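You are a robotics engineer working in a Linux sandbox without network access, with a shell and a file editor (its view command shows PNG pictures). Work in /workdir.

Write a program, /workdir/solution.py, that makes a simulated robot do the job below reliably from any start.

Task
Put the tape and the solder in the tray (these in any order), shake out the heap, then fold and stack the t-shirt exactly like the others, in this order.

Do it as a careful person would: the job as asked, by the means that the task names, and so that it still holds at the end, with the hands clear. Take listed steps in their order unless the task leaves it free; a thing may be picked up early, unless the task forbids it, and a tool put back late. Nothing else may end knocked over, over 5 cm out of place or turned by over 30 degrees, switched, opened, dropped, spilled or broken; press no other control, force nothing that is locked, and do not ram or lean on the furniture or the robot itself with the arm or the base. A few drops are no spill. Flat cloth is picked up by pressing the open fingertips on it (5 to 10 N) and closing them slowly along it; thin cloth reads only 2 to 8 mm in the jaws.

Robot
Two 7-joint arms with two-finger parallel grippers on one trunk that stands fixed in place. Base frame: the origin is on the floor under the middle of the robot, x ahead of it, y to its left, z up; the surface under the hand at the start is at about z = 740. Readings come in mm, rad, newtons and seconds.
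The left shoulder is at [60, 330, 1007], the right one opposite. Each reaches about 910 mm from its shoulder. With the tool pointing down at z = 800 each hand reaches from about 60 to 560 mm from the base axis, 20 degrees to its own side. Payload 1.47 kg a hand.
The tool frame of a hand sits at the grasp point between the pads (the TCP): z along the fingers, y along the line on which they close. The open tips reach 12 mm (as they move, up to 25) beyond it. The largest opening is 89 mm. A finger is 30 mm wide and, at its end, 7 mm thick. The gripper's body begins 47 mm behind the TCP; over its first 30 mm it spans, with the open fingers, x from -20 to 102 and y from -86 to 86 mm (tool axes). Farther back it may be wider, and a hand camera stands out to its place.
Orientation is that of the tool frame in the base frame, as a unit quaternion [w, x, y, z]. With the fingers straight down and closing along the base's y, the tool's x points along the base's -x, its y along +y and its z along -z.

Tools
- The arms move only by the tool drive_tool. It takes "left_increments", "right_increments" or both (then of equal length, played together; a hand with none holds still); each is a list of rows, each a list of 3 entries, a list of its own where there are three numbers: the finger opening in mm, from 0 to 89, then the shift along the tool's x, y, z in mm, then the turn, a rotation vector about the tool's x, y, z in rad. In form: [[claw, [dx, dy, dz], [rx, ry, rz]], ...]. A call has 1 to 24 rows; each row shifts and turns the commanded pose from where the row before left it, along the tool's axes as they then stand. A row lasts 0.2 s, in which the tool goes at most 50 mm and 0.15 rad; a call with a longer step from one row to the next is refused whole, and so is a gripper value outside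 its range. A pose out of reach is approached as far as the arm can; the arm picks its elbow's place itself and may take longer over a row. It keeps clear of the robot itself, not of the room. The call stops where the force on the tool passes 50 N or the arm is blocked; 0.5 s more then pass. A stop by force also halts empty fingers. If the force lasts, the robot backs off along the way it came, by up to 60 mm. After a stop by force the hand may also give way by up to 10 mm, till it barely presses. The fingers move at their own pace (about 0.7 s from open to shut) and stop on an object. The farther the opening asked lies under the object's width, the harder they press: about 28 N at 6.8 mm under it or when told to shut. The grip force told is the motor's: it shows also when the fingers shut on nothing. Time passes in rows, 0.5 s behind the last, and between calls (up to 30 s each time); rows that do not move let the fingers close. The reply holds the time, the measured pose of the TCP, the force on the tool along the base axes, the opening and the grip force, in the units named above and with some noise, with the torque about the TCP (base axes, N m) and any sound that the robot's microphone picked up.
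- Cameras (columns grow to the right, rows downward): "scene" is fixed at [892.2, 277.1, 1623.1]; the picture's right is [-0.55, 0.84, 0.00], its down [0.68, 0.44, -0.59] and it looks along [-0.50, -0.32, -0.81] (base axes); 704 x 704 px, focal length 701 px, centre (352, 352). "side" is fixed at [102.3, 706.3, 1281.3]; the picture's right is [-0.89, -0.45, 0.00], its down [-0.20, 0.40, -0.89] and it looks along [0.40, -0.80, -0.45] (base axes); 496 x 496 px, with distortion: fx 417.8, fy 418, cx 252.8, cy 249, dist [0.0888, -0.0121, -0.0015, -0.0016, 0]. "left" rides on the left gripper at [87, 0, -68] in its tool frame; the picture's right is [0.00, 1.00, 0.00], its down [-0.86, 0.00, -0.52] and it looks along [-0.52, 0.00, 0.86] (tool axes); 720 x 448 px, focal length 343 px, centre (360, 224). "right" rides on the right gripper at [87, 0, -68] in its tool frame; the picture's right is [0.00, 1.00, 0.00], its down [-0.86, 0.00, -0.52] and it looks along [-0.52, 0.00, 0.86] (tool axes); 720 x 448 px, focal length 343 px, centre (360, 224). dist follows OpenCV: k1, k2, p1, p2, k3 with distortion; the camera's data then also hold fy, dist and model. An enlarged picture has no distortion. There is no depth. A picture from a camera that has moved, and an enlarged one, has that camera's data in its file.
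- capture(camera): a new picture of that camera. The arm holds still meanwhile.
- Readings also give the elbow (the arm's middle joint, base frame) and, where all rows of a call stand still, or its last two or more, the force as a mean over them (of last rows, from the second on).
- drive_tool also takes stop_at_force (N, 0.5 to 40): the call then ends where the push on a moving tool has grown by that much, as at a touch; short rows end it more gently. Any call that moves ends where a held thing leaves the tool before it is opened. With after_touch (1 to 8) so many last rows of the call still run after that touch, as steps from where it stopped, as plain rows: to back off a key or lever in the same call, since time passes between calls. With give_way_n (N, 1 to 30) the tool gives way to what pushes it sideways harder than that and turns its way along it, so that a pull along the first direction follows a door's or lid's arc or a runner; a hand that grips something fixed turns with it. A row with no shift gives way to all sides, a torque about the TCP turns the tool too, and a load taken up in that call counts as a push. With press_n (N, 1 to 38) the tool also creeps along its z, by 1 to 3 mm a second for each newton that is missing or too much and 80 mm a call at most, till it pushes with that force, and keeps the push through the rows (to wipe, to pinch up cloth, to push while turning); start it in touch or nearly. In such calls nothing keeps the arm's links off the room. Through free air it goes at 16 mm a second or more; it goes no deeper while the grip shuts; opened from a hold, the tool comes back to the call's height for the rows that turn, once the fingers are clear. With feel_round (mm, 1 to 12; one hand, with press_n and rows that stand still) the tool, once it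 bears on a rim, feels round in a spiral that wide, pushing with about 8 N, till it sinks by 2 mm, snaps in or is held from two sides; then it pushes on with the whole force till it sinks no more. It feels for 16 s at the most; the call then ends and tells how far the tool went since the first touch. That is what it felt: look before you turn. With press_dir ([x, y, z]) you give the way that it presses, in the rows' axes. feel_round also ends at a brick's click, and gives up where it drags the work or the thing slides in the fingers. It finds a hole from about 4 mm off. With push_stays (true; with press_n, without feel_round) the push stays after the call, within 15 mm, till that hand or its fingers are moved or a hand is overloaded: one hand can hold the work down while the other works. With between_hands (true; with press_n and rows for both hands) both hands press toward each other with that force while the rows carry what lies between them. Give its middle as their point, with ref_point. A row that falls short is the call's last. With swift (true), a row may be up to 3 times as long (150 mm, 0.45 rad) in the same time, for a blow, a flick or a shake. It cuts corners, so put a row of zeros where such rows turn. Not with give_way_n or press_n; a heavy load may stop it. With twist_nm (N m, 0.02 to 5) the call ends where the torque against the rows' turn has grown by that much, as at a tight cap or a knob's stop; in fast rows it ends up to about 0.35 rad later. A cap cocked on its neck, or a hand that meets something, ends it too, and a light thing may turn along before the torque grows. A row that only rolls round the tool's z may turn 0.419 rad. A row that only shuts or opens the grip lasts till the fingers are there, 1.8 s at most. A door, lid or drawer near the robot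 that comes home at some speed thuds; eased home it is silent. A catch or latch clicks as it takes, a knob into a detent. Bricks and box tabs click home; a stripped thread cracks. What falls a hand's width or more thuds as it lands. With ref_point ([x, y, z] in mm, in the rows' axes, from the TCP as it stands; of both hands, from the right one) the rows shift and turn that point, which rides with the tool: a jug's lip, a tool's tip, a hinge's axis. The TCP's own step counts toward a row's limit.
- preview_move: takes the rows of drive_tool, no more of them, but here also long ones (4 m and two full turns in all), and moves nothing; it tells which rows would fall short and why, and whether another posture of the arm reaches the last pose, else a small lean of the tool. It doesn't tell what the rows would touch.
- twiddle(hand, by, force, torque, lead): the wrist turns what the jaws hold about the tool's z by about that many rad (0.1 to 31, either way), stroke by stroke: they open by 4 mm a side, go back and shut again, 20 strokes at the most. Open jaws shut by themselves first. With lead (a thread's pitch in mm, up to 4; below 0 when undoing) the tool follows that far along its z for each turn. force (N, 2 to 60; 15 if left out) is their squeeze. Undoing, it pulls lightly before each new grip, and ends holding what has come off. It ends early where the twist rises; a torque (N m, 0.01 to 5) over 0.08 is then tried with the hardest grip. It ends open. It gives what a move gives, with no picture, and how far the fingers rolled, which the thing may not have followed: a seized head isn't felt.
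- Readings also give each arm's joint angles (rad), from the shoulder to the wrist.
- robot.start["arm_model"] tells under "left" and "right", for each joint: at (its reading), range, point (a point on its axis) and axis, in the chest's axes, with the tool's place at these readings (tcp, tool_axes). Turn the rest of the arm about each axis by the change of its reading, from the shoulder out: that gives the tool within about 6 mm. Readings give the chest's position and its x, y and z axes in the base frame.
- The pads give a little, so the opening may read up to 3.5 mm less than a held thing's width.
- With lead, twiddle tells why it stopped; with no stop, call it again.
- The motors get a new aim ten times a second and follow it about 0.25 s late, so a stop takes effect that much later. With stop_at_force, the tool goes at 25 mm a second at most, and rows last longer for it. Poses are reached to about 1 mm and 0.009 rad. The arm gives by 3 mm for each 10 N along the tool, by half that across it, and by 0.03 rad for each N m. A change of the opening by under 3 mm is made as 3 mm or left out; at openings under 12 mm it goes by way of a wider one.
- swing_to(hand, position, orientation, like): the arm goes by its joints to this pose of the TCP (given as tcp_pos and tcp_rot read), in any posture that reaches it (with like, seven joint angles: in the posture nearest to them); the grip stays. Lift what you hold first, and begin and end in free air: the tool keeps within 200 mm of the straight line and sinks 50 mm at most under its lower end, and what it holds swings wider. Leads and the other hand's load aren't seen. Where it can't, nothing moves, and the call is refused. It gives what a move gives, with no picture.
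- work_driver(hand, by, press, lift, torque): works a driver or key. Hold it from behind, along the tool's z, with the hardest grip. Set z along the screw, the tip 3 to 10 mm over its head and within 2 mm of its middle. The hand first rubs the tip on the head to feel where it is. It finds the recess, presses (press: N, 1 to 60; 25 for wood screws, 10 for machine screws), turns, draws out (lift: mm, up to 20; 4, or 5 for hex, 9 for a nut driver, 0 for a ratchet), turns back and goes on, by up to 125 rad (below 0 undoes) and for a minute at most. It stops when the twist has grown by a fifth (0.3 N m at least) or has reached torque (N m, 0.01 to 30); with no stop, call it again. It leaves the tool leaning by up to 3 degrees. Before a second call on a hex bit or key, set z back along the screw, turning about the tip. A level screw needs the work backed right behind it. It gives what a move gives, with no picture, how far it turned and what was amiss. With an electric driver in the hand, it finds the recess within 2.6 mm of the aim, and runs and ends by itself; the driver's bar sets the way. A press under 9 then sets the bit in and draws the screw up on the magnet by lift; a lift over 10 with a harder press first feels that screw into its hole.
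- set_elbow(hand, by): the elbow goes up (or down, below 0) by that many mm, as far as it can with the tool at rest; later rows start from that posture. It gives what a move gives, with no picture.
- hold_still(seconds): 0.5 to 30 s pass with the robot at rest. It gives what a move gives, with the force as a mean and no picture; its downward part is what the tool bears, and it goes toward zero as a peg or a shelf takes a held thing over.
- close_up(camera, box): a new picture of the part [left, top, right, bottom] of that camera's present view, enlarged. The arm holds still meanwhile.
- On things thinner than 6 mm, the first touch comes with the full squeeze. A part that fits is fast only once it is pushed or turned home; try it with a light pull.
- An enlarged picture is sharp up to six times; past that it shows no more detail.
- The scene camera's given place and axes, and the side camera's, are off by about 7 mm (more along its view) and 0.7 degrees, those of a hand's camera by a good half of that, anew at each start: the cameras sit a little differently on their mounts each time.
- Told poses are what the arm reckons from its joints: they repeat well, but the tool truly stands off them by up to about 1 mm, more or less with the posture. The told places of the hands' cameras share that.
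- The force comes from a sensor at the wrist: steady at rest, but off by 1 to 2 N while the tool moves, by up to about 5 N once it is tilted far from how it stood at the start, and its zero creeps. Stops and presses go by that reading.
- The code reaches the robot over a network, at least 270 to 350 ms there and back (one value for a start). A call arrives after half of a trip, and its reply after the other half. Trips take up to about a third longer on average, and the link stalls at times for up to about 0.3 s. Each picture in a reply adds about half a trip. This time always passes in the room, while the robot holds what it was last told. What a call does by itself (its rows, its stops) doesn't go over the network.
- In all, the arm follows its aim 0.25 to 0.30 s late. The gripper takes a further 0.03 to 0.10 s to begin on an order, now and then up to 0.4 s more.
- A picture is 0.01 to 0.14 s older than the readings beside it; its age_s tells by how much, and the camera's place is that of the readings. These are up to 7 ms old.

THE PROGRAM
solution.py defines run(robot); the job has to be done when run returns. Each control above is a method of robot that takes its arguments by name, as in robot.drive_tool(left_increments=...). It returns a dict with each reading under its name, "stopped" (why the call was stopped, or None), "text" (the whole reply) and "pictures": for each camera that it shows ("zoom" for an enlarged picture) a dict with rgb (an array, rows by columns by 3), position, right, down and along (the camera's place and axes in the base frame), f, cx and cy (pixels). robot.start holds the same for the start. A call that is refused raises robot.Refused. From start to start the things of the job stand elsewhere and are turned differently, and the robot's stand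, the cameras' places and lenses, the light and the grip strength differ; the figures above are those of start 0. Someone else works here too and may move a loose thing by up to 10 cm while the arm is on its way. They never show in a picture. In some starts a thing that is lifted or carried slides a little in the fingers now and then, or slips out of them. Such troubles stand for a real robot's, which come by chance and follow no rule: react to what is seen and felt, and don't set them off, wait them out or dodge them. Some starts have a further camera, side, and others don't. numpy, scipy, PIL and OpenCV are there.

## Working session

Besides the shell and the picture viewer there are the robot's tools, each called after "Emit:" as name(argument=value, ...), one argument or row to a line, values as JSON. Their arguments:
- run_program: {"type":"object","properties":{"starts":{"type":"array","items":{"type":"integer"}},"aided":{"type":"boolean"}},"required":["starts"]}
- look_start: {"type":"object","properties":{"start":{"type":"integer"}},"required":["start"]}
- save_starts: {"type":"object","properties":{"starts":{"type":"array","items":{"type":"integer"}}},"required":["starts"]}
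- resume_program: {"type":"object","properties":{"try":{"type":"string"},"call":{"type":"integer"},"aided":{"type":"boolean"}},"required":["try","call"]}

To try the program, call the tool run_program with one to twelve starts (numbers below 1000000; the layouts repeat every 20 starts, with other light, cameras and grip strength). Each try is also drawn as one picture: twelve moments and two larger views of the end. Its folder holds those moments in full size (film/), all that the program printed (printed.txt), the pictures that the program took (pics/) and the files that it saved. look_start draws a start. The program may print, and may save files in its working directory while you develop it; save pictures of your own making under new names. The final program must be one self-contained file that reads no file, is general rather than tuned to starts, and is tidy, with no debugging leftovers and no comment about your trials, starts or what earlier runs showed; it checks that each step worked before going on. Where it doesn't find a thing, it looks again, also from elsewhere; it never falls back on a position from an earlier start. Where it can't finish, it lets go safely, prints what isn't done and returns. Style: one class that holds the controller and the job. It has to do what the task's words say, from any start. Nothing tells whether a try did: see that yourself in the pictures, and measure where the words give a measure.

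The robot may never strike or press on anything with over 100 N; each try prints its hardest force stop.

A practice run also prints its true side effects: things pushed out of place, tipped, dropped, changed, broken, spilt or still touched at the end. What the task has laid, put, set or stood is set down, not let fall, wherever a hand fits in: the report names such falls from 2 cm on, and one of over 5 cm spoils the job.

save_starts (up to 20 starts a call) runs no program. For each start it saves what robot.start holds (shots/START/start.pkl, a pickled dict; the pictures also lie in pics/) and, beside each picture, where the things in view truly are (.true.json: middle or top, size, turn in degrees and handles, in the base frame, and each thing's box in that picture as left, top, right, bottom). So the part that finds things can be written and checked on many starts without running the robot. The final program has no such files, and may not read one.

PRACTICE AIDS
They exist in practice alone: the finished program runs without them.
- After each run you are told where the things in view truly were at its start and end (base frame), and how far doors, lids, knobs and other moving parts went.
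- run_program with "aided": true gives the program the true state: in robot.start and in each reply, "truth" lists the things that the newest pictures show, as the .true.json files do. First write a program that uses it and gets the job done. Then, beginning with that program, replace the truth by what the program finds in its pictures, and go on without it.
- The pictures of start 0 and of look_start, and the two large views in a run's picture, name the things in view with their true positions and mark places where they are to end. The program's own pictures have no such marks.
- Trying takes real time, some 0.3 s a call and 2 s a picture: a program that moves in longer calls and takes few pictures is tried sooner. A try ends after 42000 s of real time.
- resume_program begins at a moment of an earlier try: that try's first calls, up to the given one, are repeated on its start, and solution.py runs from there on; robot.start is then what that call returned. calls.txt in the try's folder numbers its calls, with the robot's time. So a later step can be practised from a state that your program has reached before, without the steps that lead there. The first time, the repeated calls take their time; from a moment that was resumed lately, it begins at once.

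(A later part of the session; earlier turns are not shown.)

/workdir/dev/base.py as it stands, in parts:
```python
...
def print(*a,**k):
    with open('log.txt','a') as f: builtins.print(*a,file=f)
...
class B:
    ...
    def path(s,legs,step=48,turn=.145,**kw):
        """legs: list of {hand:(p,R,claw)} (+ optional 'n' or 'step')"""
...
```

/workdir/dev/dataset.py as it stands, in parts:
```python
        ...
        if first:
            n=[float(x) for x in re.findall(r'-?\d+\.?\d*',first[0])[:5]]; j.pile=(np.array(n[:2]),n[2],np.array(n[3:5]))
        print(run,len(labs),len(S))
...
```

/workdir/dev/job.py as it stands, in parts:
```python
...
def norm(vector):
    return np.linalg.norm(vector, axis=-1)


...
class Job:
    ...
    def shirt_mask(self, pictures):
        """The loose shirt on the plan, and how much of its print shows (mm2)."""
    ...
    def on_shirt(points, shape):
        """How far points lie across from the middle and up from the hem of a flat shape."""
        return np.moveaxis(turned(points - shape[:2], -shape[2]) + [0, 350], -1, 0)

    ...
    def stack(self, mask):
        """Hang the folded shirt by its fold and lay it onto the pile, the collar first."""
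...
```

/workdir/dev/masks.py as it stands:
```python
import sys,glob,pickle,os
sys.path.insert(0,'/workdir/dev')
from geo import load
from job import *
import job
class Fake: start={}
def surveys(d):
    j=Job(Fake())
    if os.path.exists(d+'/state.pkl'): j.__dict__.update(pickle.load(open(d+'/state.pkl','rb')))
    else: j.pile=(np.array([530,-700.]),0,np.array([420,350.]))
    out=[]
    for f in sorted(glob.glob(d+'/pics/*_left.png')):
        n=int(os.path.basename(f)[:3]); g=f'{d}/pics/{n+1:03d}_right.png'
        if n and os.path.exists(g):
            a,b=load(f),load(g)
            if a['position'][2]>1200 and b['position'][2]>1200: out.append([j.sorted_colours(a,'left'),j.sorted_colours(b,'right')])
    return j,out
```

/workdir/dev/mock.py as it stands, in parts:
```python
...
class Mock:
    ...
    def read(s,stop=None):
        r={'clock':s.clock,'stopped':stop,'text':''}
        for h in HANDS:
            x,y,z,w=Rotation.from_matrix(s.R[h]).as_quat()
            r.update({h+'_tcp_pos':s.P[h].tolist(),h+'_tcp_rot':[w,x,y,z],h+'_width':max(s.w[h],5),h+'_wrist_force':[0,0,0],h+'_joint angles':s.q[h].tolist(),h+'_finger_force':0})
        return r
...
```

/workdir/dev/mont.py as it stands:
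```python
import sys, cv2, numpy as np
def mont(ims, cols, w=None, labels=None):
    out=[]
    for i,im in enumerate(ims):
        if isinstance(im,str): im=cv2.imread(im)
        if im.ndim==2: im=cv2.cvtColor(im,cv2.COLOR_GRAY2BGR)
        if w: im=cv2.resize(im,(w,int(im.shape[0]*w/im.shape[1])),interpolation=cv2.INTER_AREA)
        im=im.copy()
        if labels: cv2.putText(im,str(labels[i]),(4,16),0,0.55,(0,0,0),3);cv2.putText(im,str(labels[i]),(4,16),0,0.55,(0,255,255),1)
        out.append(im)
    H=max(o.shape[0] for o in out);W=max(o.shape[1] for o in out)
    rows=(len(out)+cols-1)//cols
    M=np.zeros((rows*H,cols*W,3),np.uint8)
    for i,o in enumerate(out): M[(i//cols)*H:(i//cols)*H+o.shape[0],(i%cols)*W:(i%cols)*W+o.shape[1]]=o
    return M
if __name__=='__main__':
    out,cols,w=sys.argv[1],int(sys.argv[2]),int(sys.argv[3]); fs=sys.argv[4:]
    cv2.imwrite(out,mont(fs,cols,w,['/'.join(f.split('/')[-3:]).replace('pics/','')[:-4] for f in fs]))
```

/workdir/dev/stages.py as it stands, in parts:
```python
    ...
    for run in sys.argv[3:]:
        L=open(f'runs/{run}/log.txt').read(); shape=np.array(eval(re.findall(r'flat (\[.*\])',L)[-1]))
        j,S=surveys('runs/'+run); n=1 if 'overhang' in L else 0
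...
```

```bash
cd /workdir; for k in 1 19 6 8 7; do echo == $k; grep -h "own_corners\|flat \[" runs/033_start$k/log.txt | tail -8 | cut -c1-220; done; ls runs/033_start1 runs/033_start1/film; grep -n "fold_hem" -A3 runs/033_start1/log.txt | cut -c1-250
```

```text
== 1
     {'top_z': 768.0, 'own_corners': [[893, 227, 742], [914, -228, 744], [334, -280, 742], [329, 244, 741]], 'lies_open': 0.9, 'neck': [268, -36, 706]}
   flat [556.4, -19.4, 93.4, 0.0, 900.0]
     {'top_z': 780.0, 'own_corners': [[902, 68, 758], [914, -228, 744], [334, -280, 742], [334, 29, 760]], 'lies_open': 0.7, 'neck': [270, -38, 706]}
     {'top_z': 786.0, 'own_corners': [[898, 60, 759], [883, -96, 757], [336, -75, 766], [334, 29, 760]], 'lies_open': 0.49, 'neck': [277, -38, 705]}
     {'top_z': 808.0, 'own_corners': [[312, 18, 808], [324, -109, 798], [326, -74, 761], [318, 29, 749]], 'lies_open': 0.24, 'neck': [281, -39, 698]}
     {'top_z': 821.0, 'own_corners': [[601, -313, 784], [576, -518, 781], [551, -433, 794], [545, -310, 804]], 'lies_open': 0.3, 'neck': [636, -353, 781]}
     {'top_z': 821.0, 'own_corners': [[651, -544, 784], [629, -750, 781], [603, -665, 794], [595, -542, 804]], 'lies_open': 0.3, 'neck': [687, -584, 781]}
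     {'top_z': 821.0, 'own_corners': [[666, -606, 784], [646, -812, 781], [619, -727, 794], [610, -604, 804]], 'lies_open': 0.3, 'neck': [703, -645, 781]}
== 19
     {'top_z': 765.0, 'own_corners': [[893, 217, 742], [915, -243, 742], [331, -265, 741], [319, 226, 741]], 'lies_open': 0.9, 'neck': [266, -50, 704]}
   flat [552.1, -32.4, 92.8, 0.0, 900.0]
     {'top_z': 774.0, 'own_corners': [[895, 59, 753], [913, -241, 742], [331, -265, 741], [339, -10, 755]], 'lies_open': 0.68, 'neck': [273, -57, 700]}
     {'top_z': 784.0, 'own_corners': [[894, 55, 753], [892, -71, 764], [343, -99, 753], [339, -9, 755]], 'lies_open': 0.48, 'neck': [278, -58, 701]}
     {'top_z': 808.0, 'own_corners': [[341, 21, 788], [282, -105, 774], [327, -103, 750], [317, -15, 754]], 'lies_open': 0.23, 'neck': [279, -59, 690]}
     {'top_z': 819.0, 'own_corners': [[594, -274, 792], [580, -498, 787], [585, -490, 787], [551, -324, 794]], 'lies_open': 0.3, 'neck': [652, -339, 781]}
     {'top_z': 819.0, 'own_corners': [[629, -543, 792], [620, -767, 787], [624, -759, 788], [586, -593, 794]], 'lies_open': 0.31, 'neck': [688, -607, 781]}
     {'top_z': 819.0, 'own_corners': [[641, -604, 792], [636, -828, 787], [640, -820, 788], [599, -656, 794]], 'lies_open': 0.3, 'neck': [701, -667, 781]}
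== 6
     {'top_z': 768.0, 'own_corners': [[918, 204, 749], [896, -231, 742], [322, -233, 743], [346, 244, 742]], 'lies_open': 0.88, 'neck': [273, 4, 713]}
   flat [559.4, 1.7, 87.1, 0.0, 900.0]
     {'top_z': 777.0, 'own_corners': [[893, 34, 756], [894, -229, 742], [322, -234, 743], [357, 53, 753]], 'lies_open': 0.67, 'neck': [281, -4, 709]}
     {'top_z': 779.0, 'own_corners': [[893, 35, 756], [889, -87, 762], [401, -153, 757], [357, 54, 753]], 'lies_open': 0.52, 'neck': [276, -7, 711]}
     {'top_z': 796.0, 'own_corners': [[358, 35, 790], [262, -62, 762], [393, -156, 756], [338, 53, 751]], 'lies_open': 0.27, 'neck': [275, -17, 702]}
     {'top_z': 822.0, 'own_corners': [[583, -280, 787], [581, -447, 783], [572, -491, 794], [583, -295, 795]], 'lies_open': 0.32, 'neck': [666, -392, 782]}
     {'top_z': 822.0, 'own_corners': [[595, -502, 786], [621, -666, 783], [620, -711, 795], [598, -516, 795]], 'lies_open': 0.31, 'neck': [696, -598, 782]}
     {'top_z': 822.0, 'own_corners': [[606, -568, 786], [630, -732, 783], [629, -777, 795], [608, -582, 795]], 'lies_open': 0.31, 'neck': [706, -665, 782]}
== 8
     {'top_z': 763.0, 'own_corners': [[909, 200, 753], [897, -254, 742], [332, -273, 754], [333, 231, 741]], 'lies_open': 0.9, 'neck': [269, -19, 706]}
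   flat [548.2, -14.2, 87.8, 0.0, 900.0]
     {'top_z': 777.0, 'own_corners': [[889, 36, 758], [897, -255, 742], [332, -273, 754], [336, 23, 756]], 'lies_open': 0.7, 'neck': [280, -26, 703]}
     {'top_z': 777.0, 'own_corners': [[889, 34, 758], [895, -72, 762], [356, -9, 769], [335, 23, 757]], 'lies_open': 0.51, 'neck': [281, -26, 704]}
     {'top_z': 808.0, 'own_corners': [[334, 12, 791], [287, -38, 783], [326, -4, 759], [314, 27, 754]], 'lies_open': 0.25, 'neck': [277, -22, 687]}
     {'top_z': 819.0, 'own_corners': [[583, -313, 787], [580, -488, 792], [562, -422, 789], [576, -341, 798]], 'lies_open': 0.31, 'neck': [663, -402, 781]}
     {'top_z': 819.0, 'own_corners': [[607, -532, 787], [610, -707, 792], [590, -642, 789], [602, -561, 797]], 'lies_open': 0.31, 'neck': [690, -618, 781]}
     {'top_z': 819.0, 'own_corners': [[617, -596, 787], [620, -771, 791], [599, -707, 789], [611, -625, 797]], 'lies_open': 0.31, 'neck': [699, -683, 781]}
== 7
     {'top_z': 758.0, 'own_corners': [[896, 220, 742], [904, -247, 742], [326, -251, 742], [324, 225, 741]], 'lies_open': 0.91, 'neck': [264, -35, 705]}
   flat [553.1, -27.1, 91.5, 0.0, 900.0]
     {'top_z': 790.0, 'own_corners': [[890, 48, 752], [904, -245, 743], [326, -251, 742], [339, -11, 757]], 'lies_open': 0.68, 'neck': [275, -43, 702]}
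     {'top_z': 791.0, 'own_corners': [[891, 49, 753], [883, -106, 752], [318, -109, 751], [339, -11, 757]], 'lies_open': 0.49, 'neck': [277, -43, 702]}
     {'top_z': 815.0, 'own_corners': [[325, 33, 778], [307, -59, 767], [304, -111, 751], [318, -16, 750]], 'lies_open': 0.25, 'neck': [277, -41, 691]}
     {'top_z': 817.0, 'own_corners': [[565, -297, 781], [577, -476, 791], [584, -482, 790], [555, -331, 791]], 'lies_open': 0.31, 'neck': [661, -349, 781]}
     {'top_z': 817.0, 'own_corners': [[609, -532, 781], [627, -710, 791], [635, -716, 790], [599, -566, 791]], 'lies_open': 0.31, 'neck': [706, -580, 781]}
     {'top_z': 817.0, 'own_corners': [[624, -597, 781], [643, -775, 791], [650, -781, 790], [615, -631, 791]], 'lies_open': 0.31, 'neck': [722, -645, 781]}
runs/033_start1:
calls.txt
film
film.png
log.txt
pics
printed.txt
see01.png
see02.png
see03.png
see04.png
see05.png
see06.png
see07.png
see08.png
see09.png
solution.py
state.pkl

runs/033_start1/film:
00_0s.png
01_24s.png
02_47s.png
03_67s.png
04_93s.png
05_118s.png
06_156s.png
07_201s.png
08_258s.png
09_306s.png
10_381s.png
11_432s.png
173:139 fold_hem/turn_over 20 r2065(+116) c301.5  l[329,50,795] w6.5 F[0,0,1] q[0.0,0.0,0.8,2.6,-0.4,0.4,1.3] | r[352,-113,798] w4.0 F[0,0,1] q[0.3,-0.1,0.3,2.7,-0.2,0.3,0.8] 
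174:140 fold_hem/let_go 4 r2099(+34) c303.2  l[321,50,898] w39.7 F[0,0,0] q[0.2,-0.4,0.7,2.6,0.1,0.7,0.8] | r[343,-114,901] w40.0 F[0,0,0] q[0.4,-0.4,0.3,2.7,0.0,0.7,0.6] 
175-141 survey/survey 5 r2106(+7) c306.0  l[441,149,1290] w0.0 F[1,0,0] q[0.1,-0.6,0.3,1.9,-0.0,1.2,0.2] | r[441,-208,1289] w0.0 F[0,0,0] q[0.2,-0.6,0.1,1.9,-0.2,1.2,0.4] 
176-142 survey/survey 0 r2107(+1) c307.4  l[441,149,1290] w0.0 F[1,1,0] q[0.1,-0.6,0.3,1.9,-0.0,1.2,0.2] | r[441,-208,1289] w0.0 F[0,0,0] q[0.2,-0.6,0.1,1.9,-0.2,1.2,0.4] 
177-143 capture {'camera': 'left'} +1
```

```bash
cd /workdir; cat > /tmp/hv.py <<'E'
import sys,re; sys.path.insert(0,'/workdir/dev')
from dataset import *
from mont import mont
def view(pics,z,x0=230,x1=620,y0=-230,y1=190,s=1.):
    Y,X=np.meshgrid(np.arange(y1,y0,-s),np.arange(x1,x0,-s)); P=np.stack([X,Y],-1)
    p=pics[1] if len(pics)>1 else pics[0]
    acc=0;W=0
    for p in pics:
        eye=np.array(p['position']); ray=np.dstack([P,np.full(P.shape[:2],z)])-eye; d=ray@np.array(p['along'])
        mx=(p['f']*(ray@np.array(p['right']))/d+p['cx']-.5).astype(np.float32); my=(p['f']*(ray@np.array(p['down']))/d+p['cy']-.5).astype(np.float32)
        ok=cv2.remap((p['cloth']|p['table']|p['letters']).astype(np.float32),mx,my,cv2.INTER_LINEAR)+1e-3
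        w=ok**3/(1+(norm(P-eye[:2])/(eye[2]-TABLE))**2)**22; acc=acc+cv2.remap(p['rgb'],mx,my,cv2.INTER_CUBIC)*w[...,None]; W=W+w
    return np.clip(((acc/W[...,None])/255.)**1.2*380,0,255).astype(np.uint8)[...,::-1].copy()
tilt={1:4.6,19:6,7:1.5,12:1.2,4:-1.1,2:-1.5,8:-2.3,6:-6}
ims=[];labs=[]
for k,t in tilt.items():
    run='033_start%d'%k
    L=open(f'runs/{run}/log.txt').read()
    j,S=surveys('runs/'+run)
    g=eval(re.findall(r'pinch (\{.*\}) \(60,\)',L)[-1])
    im=view(S[-1],760)
    for h in g: cv2.circle(im,(190-g[h][0][1],620-g[h][0][0]),4,(0,255,0),1)
    ims.append(im); labs.append('%d %.1f'%(k,t)); print(k,t,g)
    print('\n'.join(l[:200] for l in L.split('\n') if 'stack/pinch' in l or 'do_shirt/stack' in l))
cv2.imwrite('view/h.png',mont(ims,4,400,labs))
E
python3 /tmp/hv.py
```

```text
1 4.6 {'left': ([529, 91], 272, [-87, 0]), 'right': ([539, -143], 272, [-89, 0])}
160 do_shirt/stack 24 r2346(+151) c348.1  l[672,-259,1160] w7.1 F[1,1,-2] q[0.7,0.8,0.0,1.1,-0.1,-0.1,-0.6] | r[685,-492,1163] w7.8 F[0,1,0] q[-0.2,0.3,-0.1,1.2,0.0,1.3,1.3] 
161 do_shirt/stack 24 r2486(+140) c353.8  l[340,-273,825] w7.1 F[2,0,4] q[1.1,0.8,0.1,1.2,-0.1,1.1,-0.3] | r[350,-509,826] w8.1 F[1,1,1] q[-0.3,-0.2,-0.3,2.7,-0.1,0.6,1.0] 
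19 6 {'left': ([520, 77], 274, [-84, 0]), 'right': ([538, -161], 274, [-86, 0])}
171 do_shirt/stack 24 r2469(+149) c362.5  l[674,-262,1148] w7.9 F[0,-2,-2] q[0.7,0.8,-0.0,1.1,-0.2,-0.1,-0.5] | r[678,-504,1155] w7.6 F[0,2,0] q[0.1,0.4,-0.5,1.2,0.2,1.3,1.2] 
172 do_shirt/stack 23 r2596(+126) c368.0  l[339,-274,827] w7.9 F[1,0,2] q[1.0,0.8,0.1,1.2,-0.1,1.1,-0.3] | r[346,-513,825] w7.6 F[1,1,0] q[-0.0,-0.2,-0.5,2.7,-0.2,0.6,1.1] 
7 1.5 {'left': ([549, 69], 267, [-93, 0]), 'right': ([537, -169], 267, [-91, 0])}
148 do_shirt/stack 24 r2338(+132) c331.4  l[661,-249,1150] w7.6 F[0,0,-1] q[0.8,0.7,0.0,1.1,-0.0,0.2,-0.7] | r[683,-486,1156] w8.0 F[-1,1,0] q[-0.1,0.3,-0.1,1.2,0.0,1.3,1.2] 
149 do_shirt/stack 23 r2468(+130) c336.8  l[327,-281,826] w7.6 F[1,0,2] q[1.1,0.8,0.0,1.2,-0.0,1.1,-0.3] | r[350,-520,825] w8.0 F[1,1,1] q[-0.3,-0.2,-0.3,2.7,-0.1,0.6,0.9] 
12 1.2 {'left': ([535, 83], 273, [-87, 0]), 'right': ([547, -151], 273, [-85, 0])}
163 do_shirt/stack 24 r2316(+127) c349.6  l[674,-266,1163] w7.0 F[0,-2,-2] q[0.7,0.8,-0.0,1.1,-0.3,-0.2,-0.4] | r[683,-502,1166] w8.0 F[0,3,0] q[-0.1,0.4,-0.2,1.1,0.1,1.3,1.2] 
164 do_shirt/stack 24 r2469(+153) c356.2  l[338,-290,826] w7.0 F[1,-1,1] q[1.0,0.9,0.2,1.1,-0.2,1.1,-0.3] | r[350,-525,823] w8.3 F[1,2,1] q[-0.3,-0.1,-0.3,2.7,-0.1,0.6,0.9] 
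4 -1.1 {'left': ([563, 82], 262, [-96, 0]), 'right': ([531, -132], 262, [-97, 0])}
170 do_shirt/stack 24 r3121(+97) c388.1  l[679,-256,1160] w7.6 F[-3,-7,-2] q[0.8,0.8,0.0,1.1,0.5,-0.1,-1.2] | r[681,-471,1165] w7.3 F[0,2,0] q[-0.0,0.4,-0.3,1.1,0.1,1.3,1.3] 
171 do_shirt/stack 24 r3209(+88) c393.7  l[346,-256,824] w7.6 F[2,-2,2] q[1.4,0.8,-0.3,1.3,0.3,1.0,-0.6] | r[345,-474,825] w7.6 F[1,1,1] q[-0.1,-0.3,-0.4,2.8,-0.2,0.6,1.2] 
2 -1.5 {'left': ([561, 69], 268, [-93, 0]), 'right': ([553, -157], 268, [-91, 0])}
167 do_shirt/stack 24 r3105(+101) c385.8  l[677,-271,1145] w8.4 F[-3,-7,0] q[0.8,1.2,-0.3,0.8,0.0,-0.6,-0.6] | r[674,-496,1155] w7.9 F[0,2,-1] q[-0.1,0.4,-0.3,1.1,0.1,1.3,1.2] 
168 do_shirt/stack 24 r3258(+153) c396.2  l[400,-274,868] w7.7 F[0,0,0] q[0.7,0.9,0.6,1.2,-0.5,1.1,-0.3] | r[391,-493,873] w7.9 F[0,0,0] q[-0.1,-0.2,-0.3,2.5,-0.1,0.8,1.2] 
169 do_shirt/stack 3 r3285(+27) c397.8  l[343,-267,826] w7.9 F[2,-1,3] q[0.8,0.9,0.5,1.3,-0.5,1.1,-0.2] | r[341,-496,824] w7.9 F[1,0,0] q[-0.1,-0.2,-0.4,2.7,-0.2,0.6,1.1] 
8 -2.3 {'left': ([550, 93], 265, [-96, 0]), 'right': ([528, -147], 265, [-94, 0])}
155 do_shirt/stack 24 r2379(+129) c340.2  l[680,-260,1163] w7.6 F[4,-3,0] q[0.7,0.8,0.0,1.1,-0.0,-0.2,-0.8] | r[674,-502,1167] w8.0 F[0,1,0] q[-0.2,0.3,-0.1,1.1,0.1,1.3,1.3] 
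156 do_shirt/stack 24 r2515(+136) c346.0  l[342,-256,825] w7.2 F[1,-1,1] q[1.1,0.8,-0.0,1.3,0.0,1.0,-0.5] | r[337,-500,824] w8.4 F[0,0,0] q[-0.3,-0.2,-0.3,2.7,-0.1,0.6,1.1] 
6 -6 {'left': ([546, 124], 270, [-88, 0]), 'right': ([548, -122], 270, [-92, 0])}
162 do_shirt/stack 24 r2803(+111) c366.9  l[666,-229,1159] w6.8 F[1,0,-1] q[0.9,0.7,-0.3,1.1,0.4,0.3,-1.0] | r[685,-474,1164] w7.2 F[0,0,-1] q[0.0,0.3,-0.3,1.2,0.1,1.3,1.2] 
163 do_shirt/stack 24 r2901(+98) c372.7  l[334,-253,824] w6.4 F[1,-1,1] q[1.3,0.8,-0.3,1.4,0.2,1.0,-0.5] | r[350,-500,824] w7.2 F[1,0,1] q[-0.1,-0.2,-0.4,2.7,-0.1,0.6,1.1] 
```

View /workdir/view/h.png

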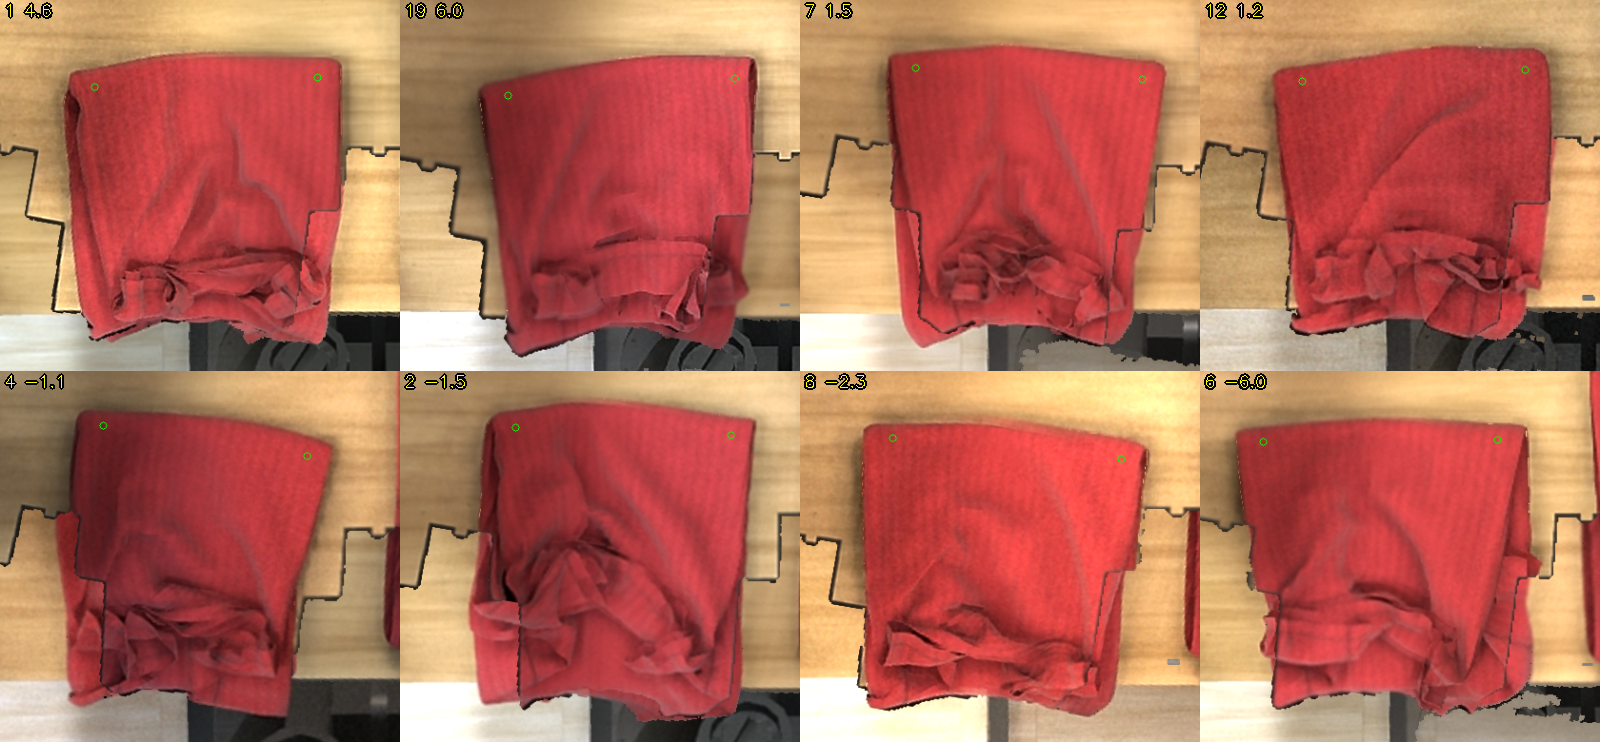

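```bash
cd /workdir; cat > /tmp/hv2.py <<'E'
import sys,re; sys.path.insert(0,'/workdir/dev')
from dataset import *
from mont import mont
exec(open('/tmp/hv.py').read().split('tilt=')[0].split('from mont import mont')[1])
tilt={1:4.6,19:6,7:1.5,12:1.2,4:-1.1,2:-1.5,8:-2.3,6:-6}
ims=[];labs=[]
for k,t in tilt.items():
    run='033_start%d'%k
    L=open(f'runs/{run}/log.txt').read(); shape=np.array(eval(re.findall(r'flat (\[.*\])',L)[-1]))
    j,S=surveys('runs/'+run)
    g=eval(re.findall(r'pinch (\{.*\}) \(44,\)',L)[-1])
    print(k,t,shape[2],[np.round(j.on_shirt(np.array(g[h][0],float),shape)).tolist() for h in g],[g[h][2] for h in g])
    print('\n'.join(re.sub(r' F\[.*?\] q\[.*?\]','',l)[:200] for l in L.split('\n') if 'fold_hem/' in l and 'let_go' not in l))
    n=[float(x) for x in re.findall(r"-?\d+\.?\d*",[l for l in L.split("\n") if l.startswith("   pile [")][0])[:5]]; j.pile=(np.array(n[:2]),n[2],np.array(n[3:5]))
    s=min(S[-4:],key=lambda p:abs(j.shirt_mask(p)[0].sum()*4-170000))
    im=view(s,750,230,940)
    for h in g: cv2.circle(im,(190-g[h][0][1],940-g[h][0][0]),4,(0,255,0),1)
    ims.append(im); labs.append('%d %.1f'%(k,t))
cv2.imwrite('view/h.png',mont(ims,4,400,labs))
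E
python3 /tmp/hv2.py
```

```text
1 4.6 93.4 [[101.0, 13.0], [-97.0, 26.0]] [[5, 50], [6, 50]]
139 fold_hem/turn_over 20 r2065(+116) c301.5  l[329,50,795] w6.5 | r[352,-113,798] w4.0 
19 6 92.8 [[97.0, 20.0], [-111.0, 22.0]] [[-2, 45], [4, 45]]
151 fold_hem/turn_over 20 r2185(+104) c321.5  l[331,35,797] w3.6 | r[342,-134,797] w4.0 
7 1.5 91.5 [[89.0, 23.0], [-102.0, 14.0]] [[2, 50], [-1, 50]]
127 fold_hem/turn_over 20 r2088(+112) c286.7  l[338,36,794] w2.0 | r[334,-118,792] w4.8 
12 1.2 90.2 [[101.0, 28.0], [-141.0, 31.0]] [[-2, 45], [2, 35]]
143 fold_hem/turn_over 20 r2066(+104) c307.8  l[346,60,792] w3.8 | r[352,-146,793] w3.8 
4 -1.1 88.2 [[100.0, 32.0], [-106.0, 19.0]] [[-1, 50], [-1, 50]]
150 fold_hem/turn_over 20 r2933(+67) c348.9  l[361,84,800] w1.9 | r[340,-84,798] w4.9 
2 -1.5 86.8 [[75.0, 60.0], [-113.0, 16.0]] [[-5, 50], [-3, 50]]
147 fold_hem/turn_over 20 r2911(+70) c346.6  l[400,42,799] w3.6 | r[346,-107,796] w4.1 
8 -2.3 87.8 [[112.0, 27.0], [-114.0, 5.0]] [[-2, 45], [-2, 45]]
134 fold_hem/turn_over 20 r2131(+101) c295.3  l[341,87,795] w2.4 | r[312,-103,795] w4.0 
6 -6 87.1 [[108.0, 29.0], [-98.0, 15.0]] [[-1, 50], [-5, 50]]
142 fold_hem/turn_over 20 r2577(+104) c327.4  l[360,101,798] w2.8 | r[336,-68,799] w3.6 
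```

View /workdir/view/h.png

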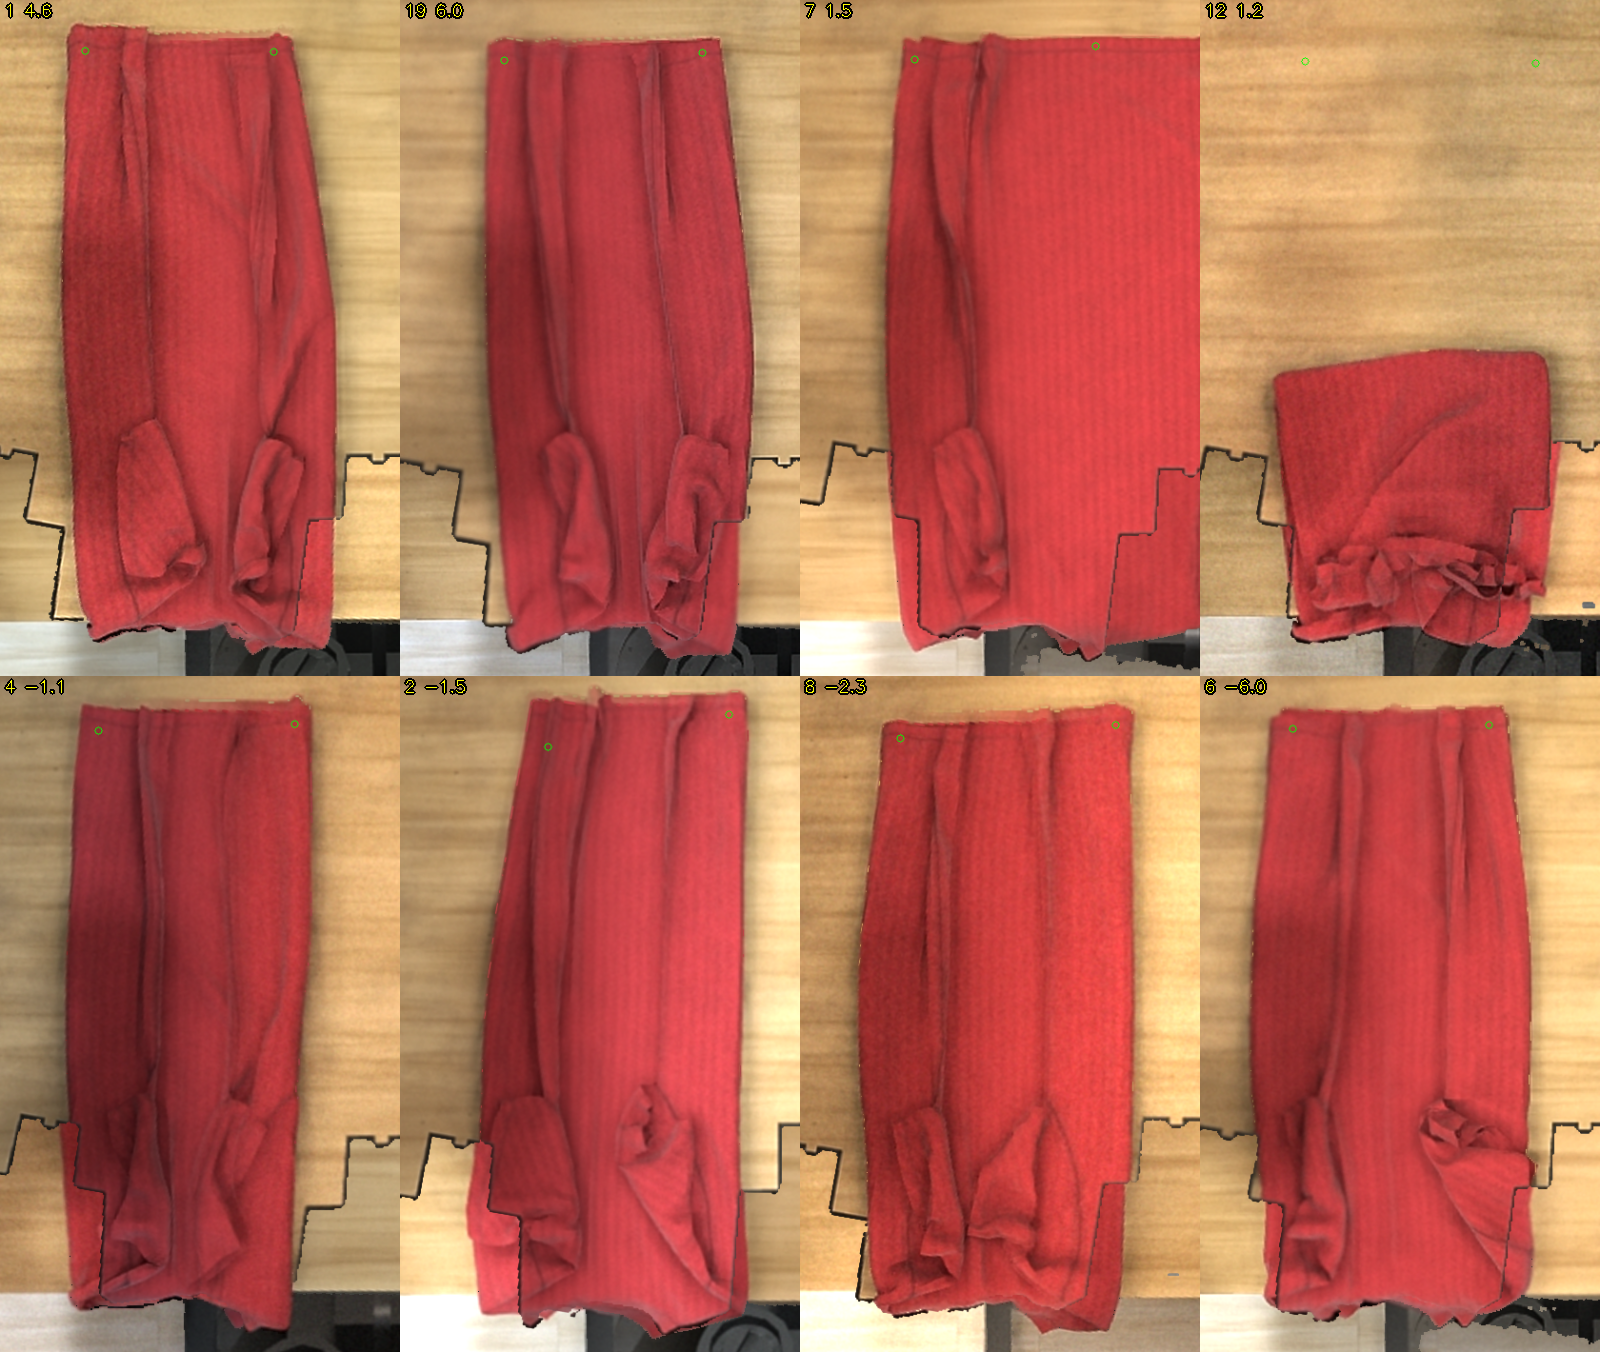

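```bash
cd /workdir; ls runs/033_start7/film runs/033_start7/pics | tr '\n' ' '; python3 -c "
from PIL import Image
im=Image.open('runs/033_start7/film.png'); print(im.size)"
```

```text
runs/033_start7/film: 00_0s.png 01_25s.png 02_41s.png 03_65s.png 04_90s.png 05_122s.png 06_151s.png 07_194s.png 08_243s.png 09_307s.png 10_364s.png 11_417s.png  runs/033_start7/pics: 000_left.json 000_left.png 000_right.json 000_right.png 000_scene.json 000_scene.png 000_side.json 000_side.png 005_right.json 005_right.png 006_right.json 006_right.png 009_right.json 009_right.png 011_right.json 011_right.png 023_right.json 023_right.png 024_right.json 024_right.png 027_right.json 027_right.png 028_right.json 028_right.png 030_right.json 030_right.png 033_right.json 033_right.png 046_right.json 046_right.png 047_right.json 047_right.png 049_right.json 049_right.png 050_left.json 050_left.png 053_left.json 053_left.png 054_left.json 054_left.png 056_left.json 056_left.png 064_left.json 064_left.png 067_left.json 067_left.png 069_left.json 069_left.png 077_left.json 077_left.png 079_left.json 079_left.png 083_left.json 083_left.png 084_right.json 084_right.png 092_left.json 092_left.png 102_left.json 102_left.png 103_right.json 103_right.png 115_left.json 115_left.png 116_right.json 116_right.png 129_left.json 129_left.png 130_right.json 130_right.png 142_left.json 142_left.png 143_right.json 143_right.png 154_left.json 154_left.png 156_right.json 156_right.png 164_left.json 164_left.png 165_right.json 165_right.png 167_right.json 167_right.png 174_right.json 174_right.png 178_left.json 178_left.png 179_right.json 179_right.png 189_right.json 189_right.png 191_right.json 191_right.png 196_right.json 196_right.png 202_right.json 202_right.png 203_left.json 203_left.png 205_left.json 205_left.png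 207_left.json 207_left.png 214_left.json 214_left.png 216_left.json 216_left.png 223_left.json 223_left.png 225_left.json 225_left.png 227_left.json 227_left.png 229_left.json 229_left.png 230_scene.json 230_scene.png (1280, 1000)
```

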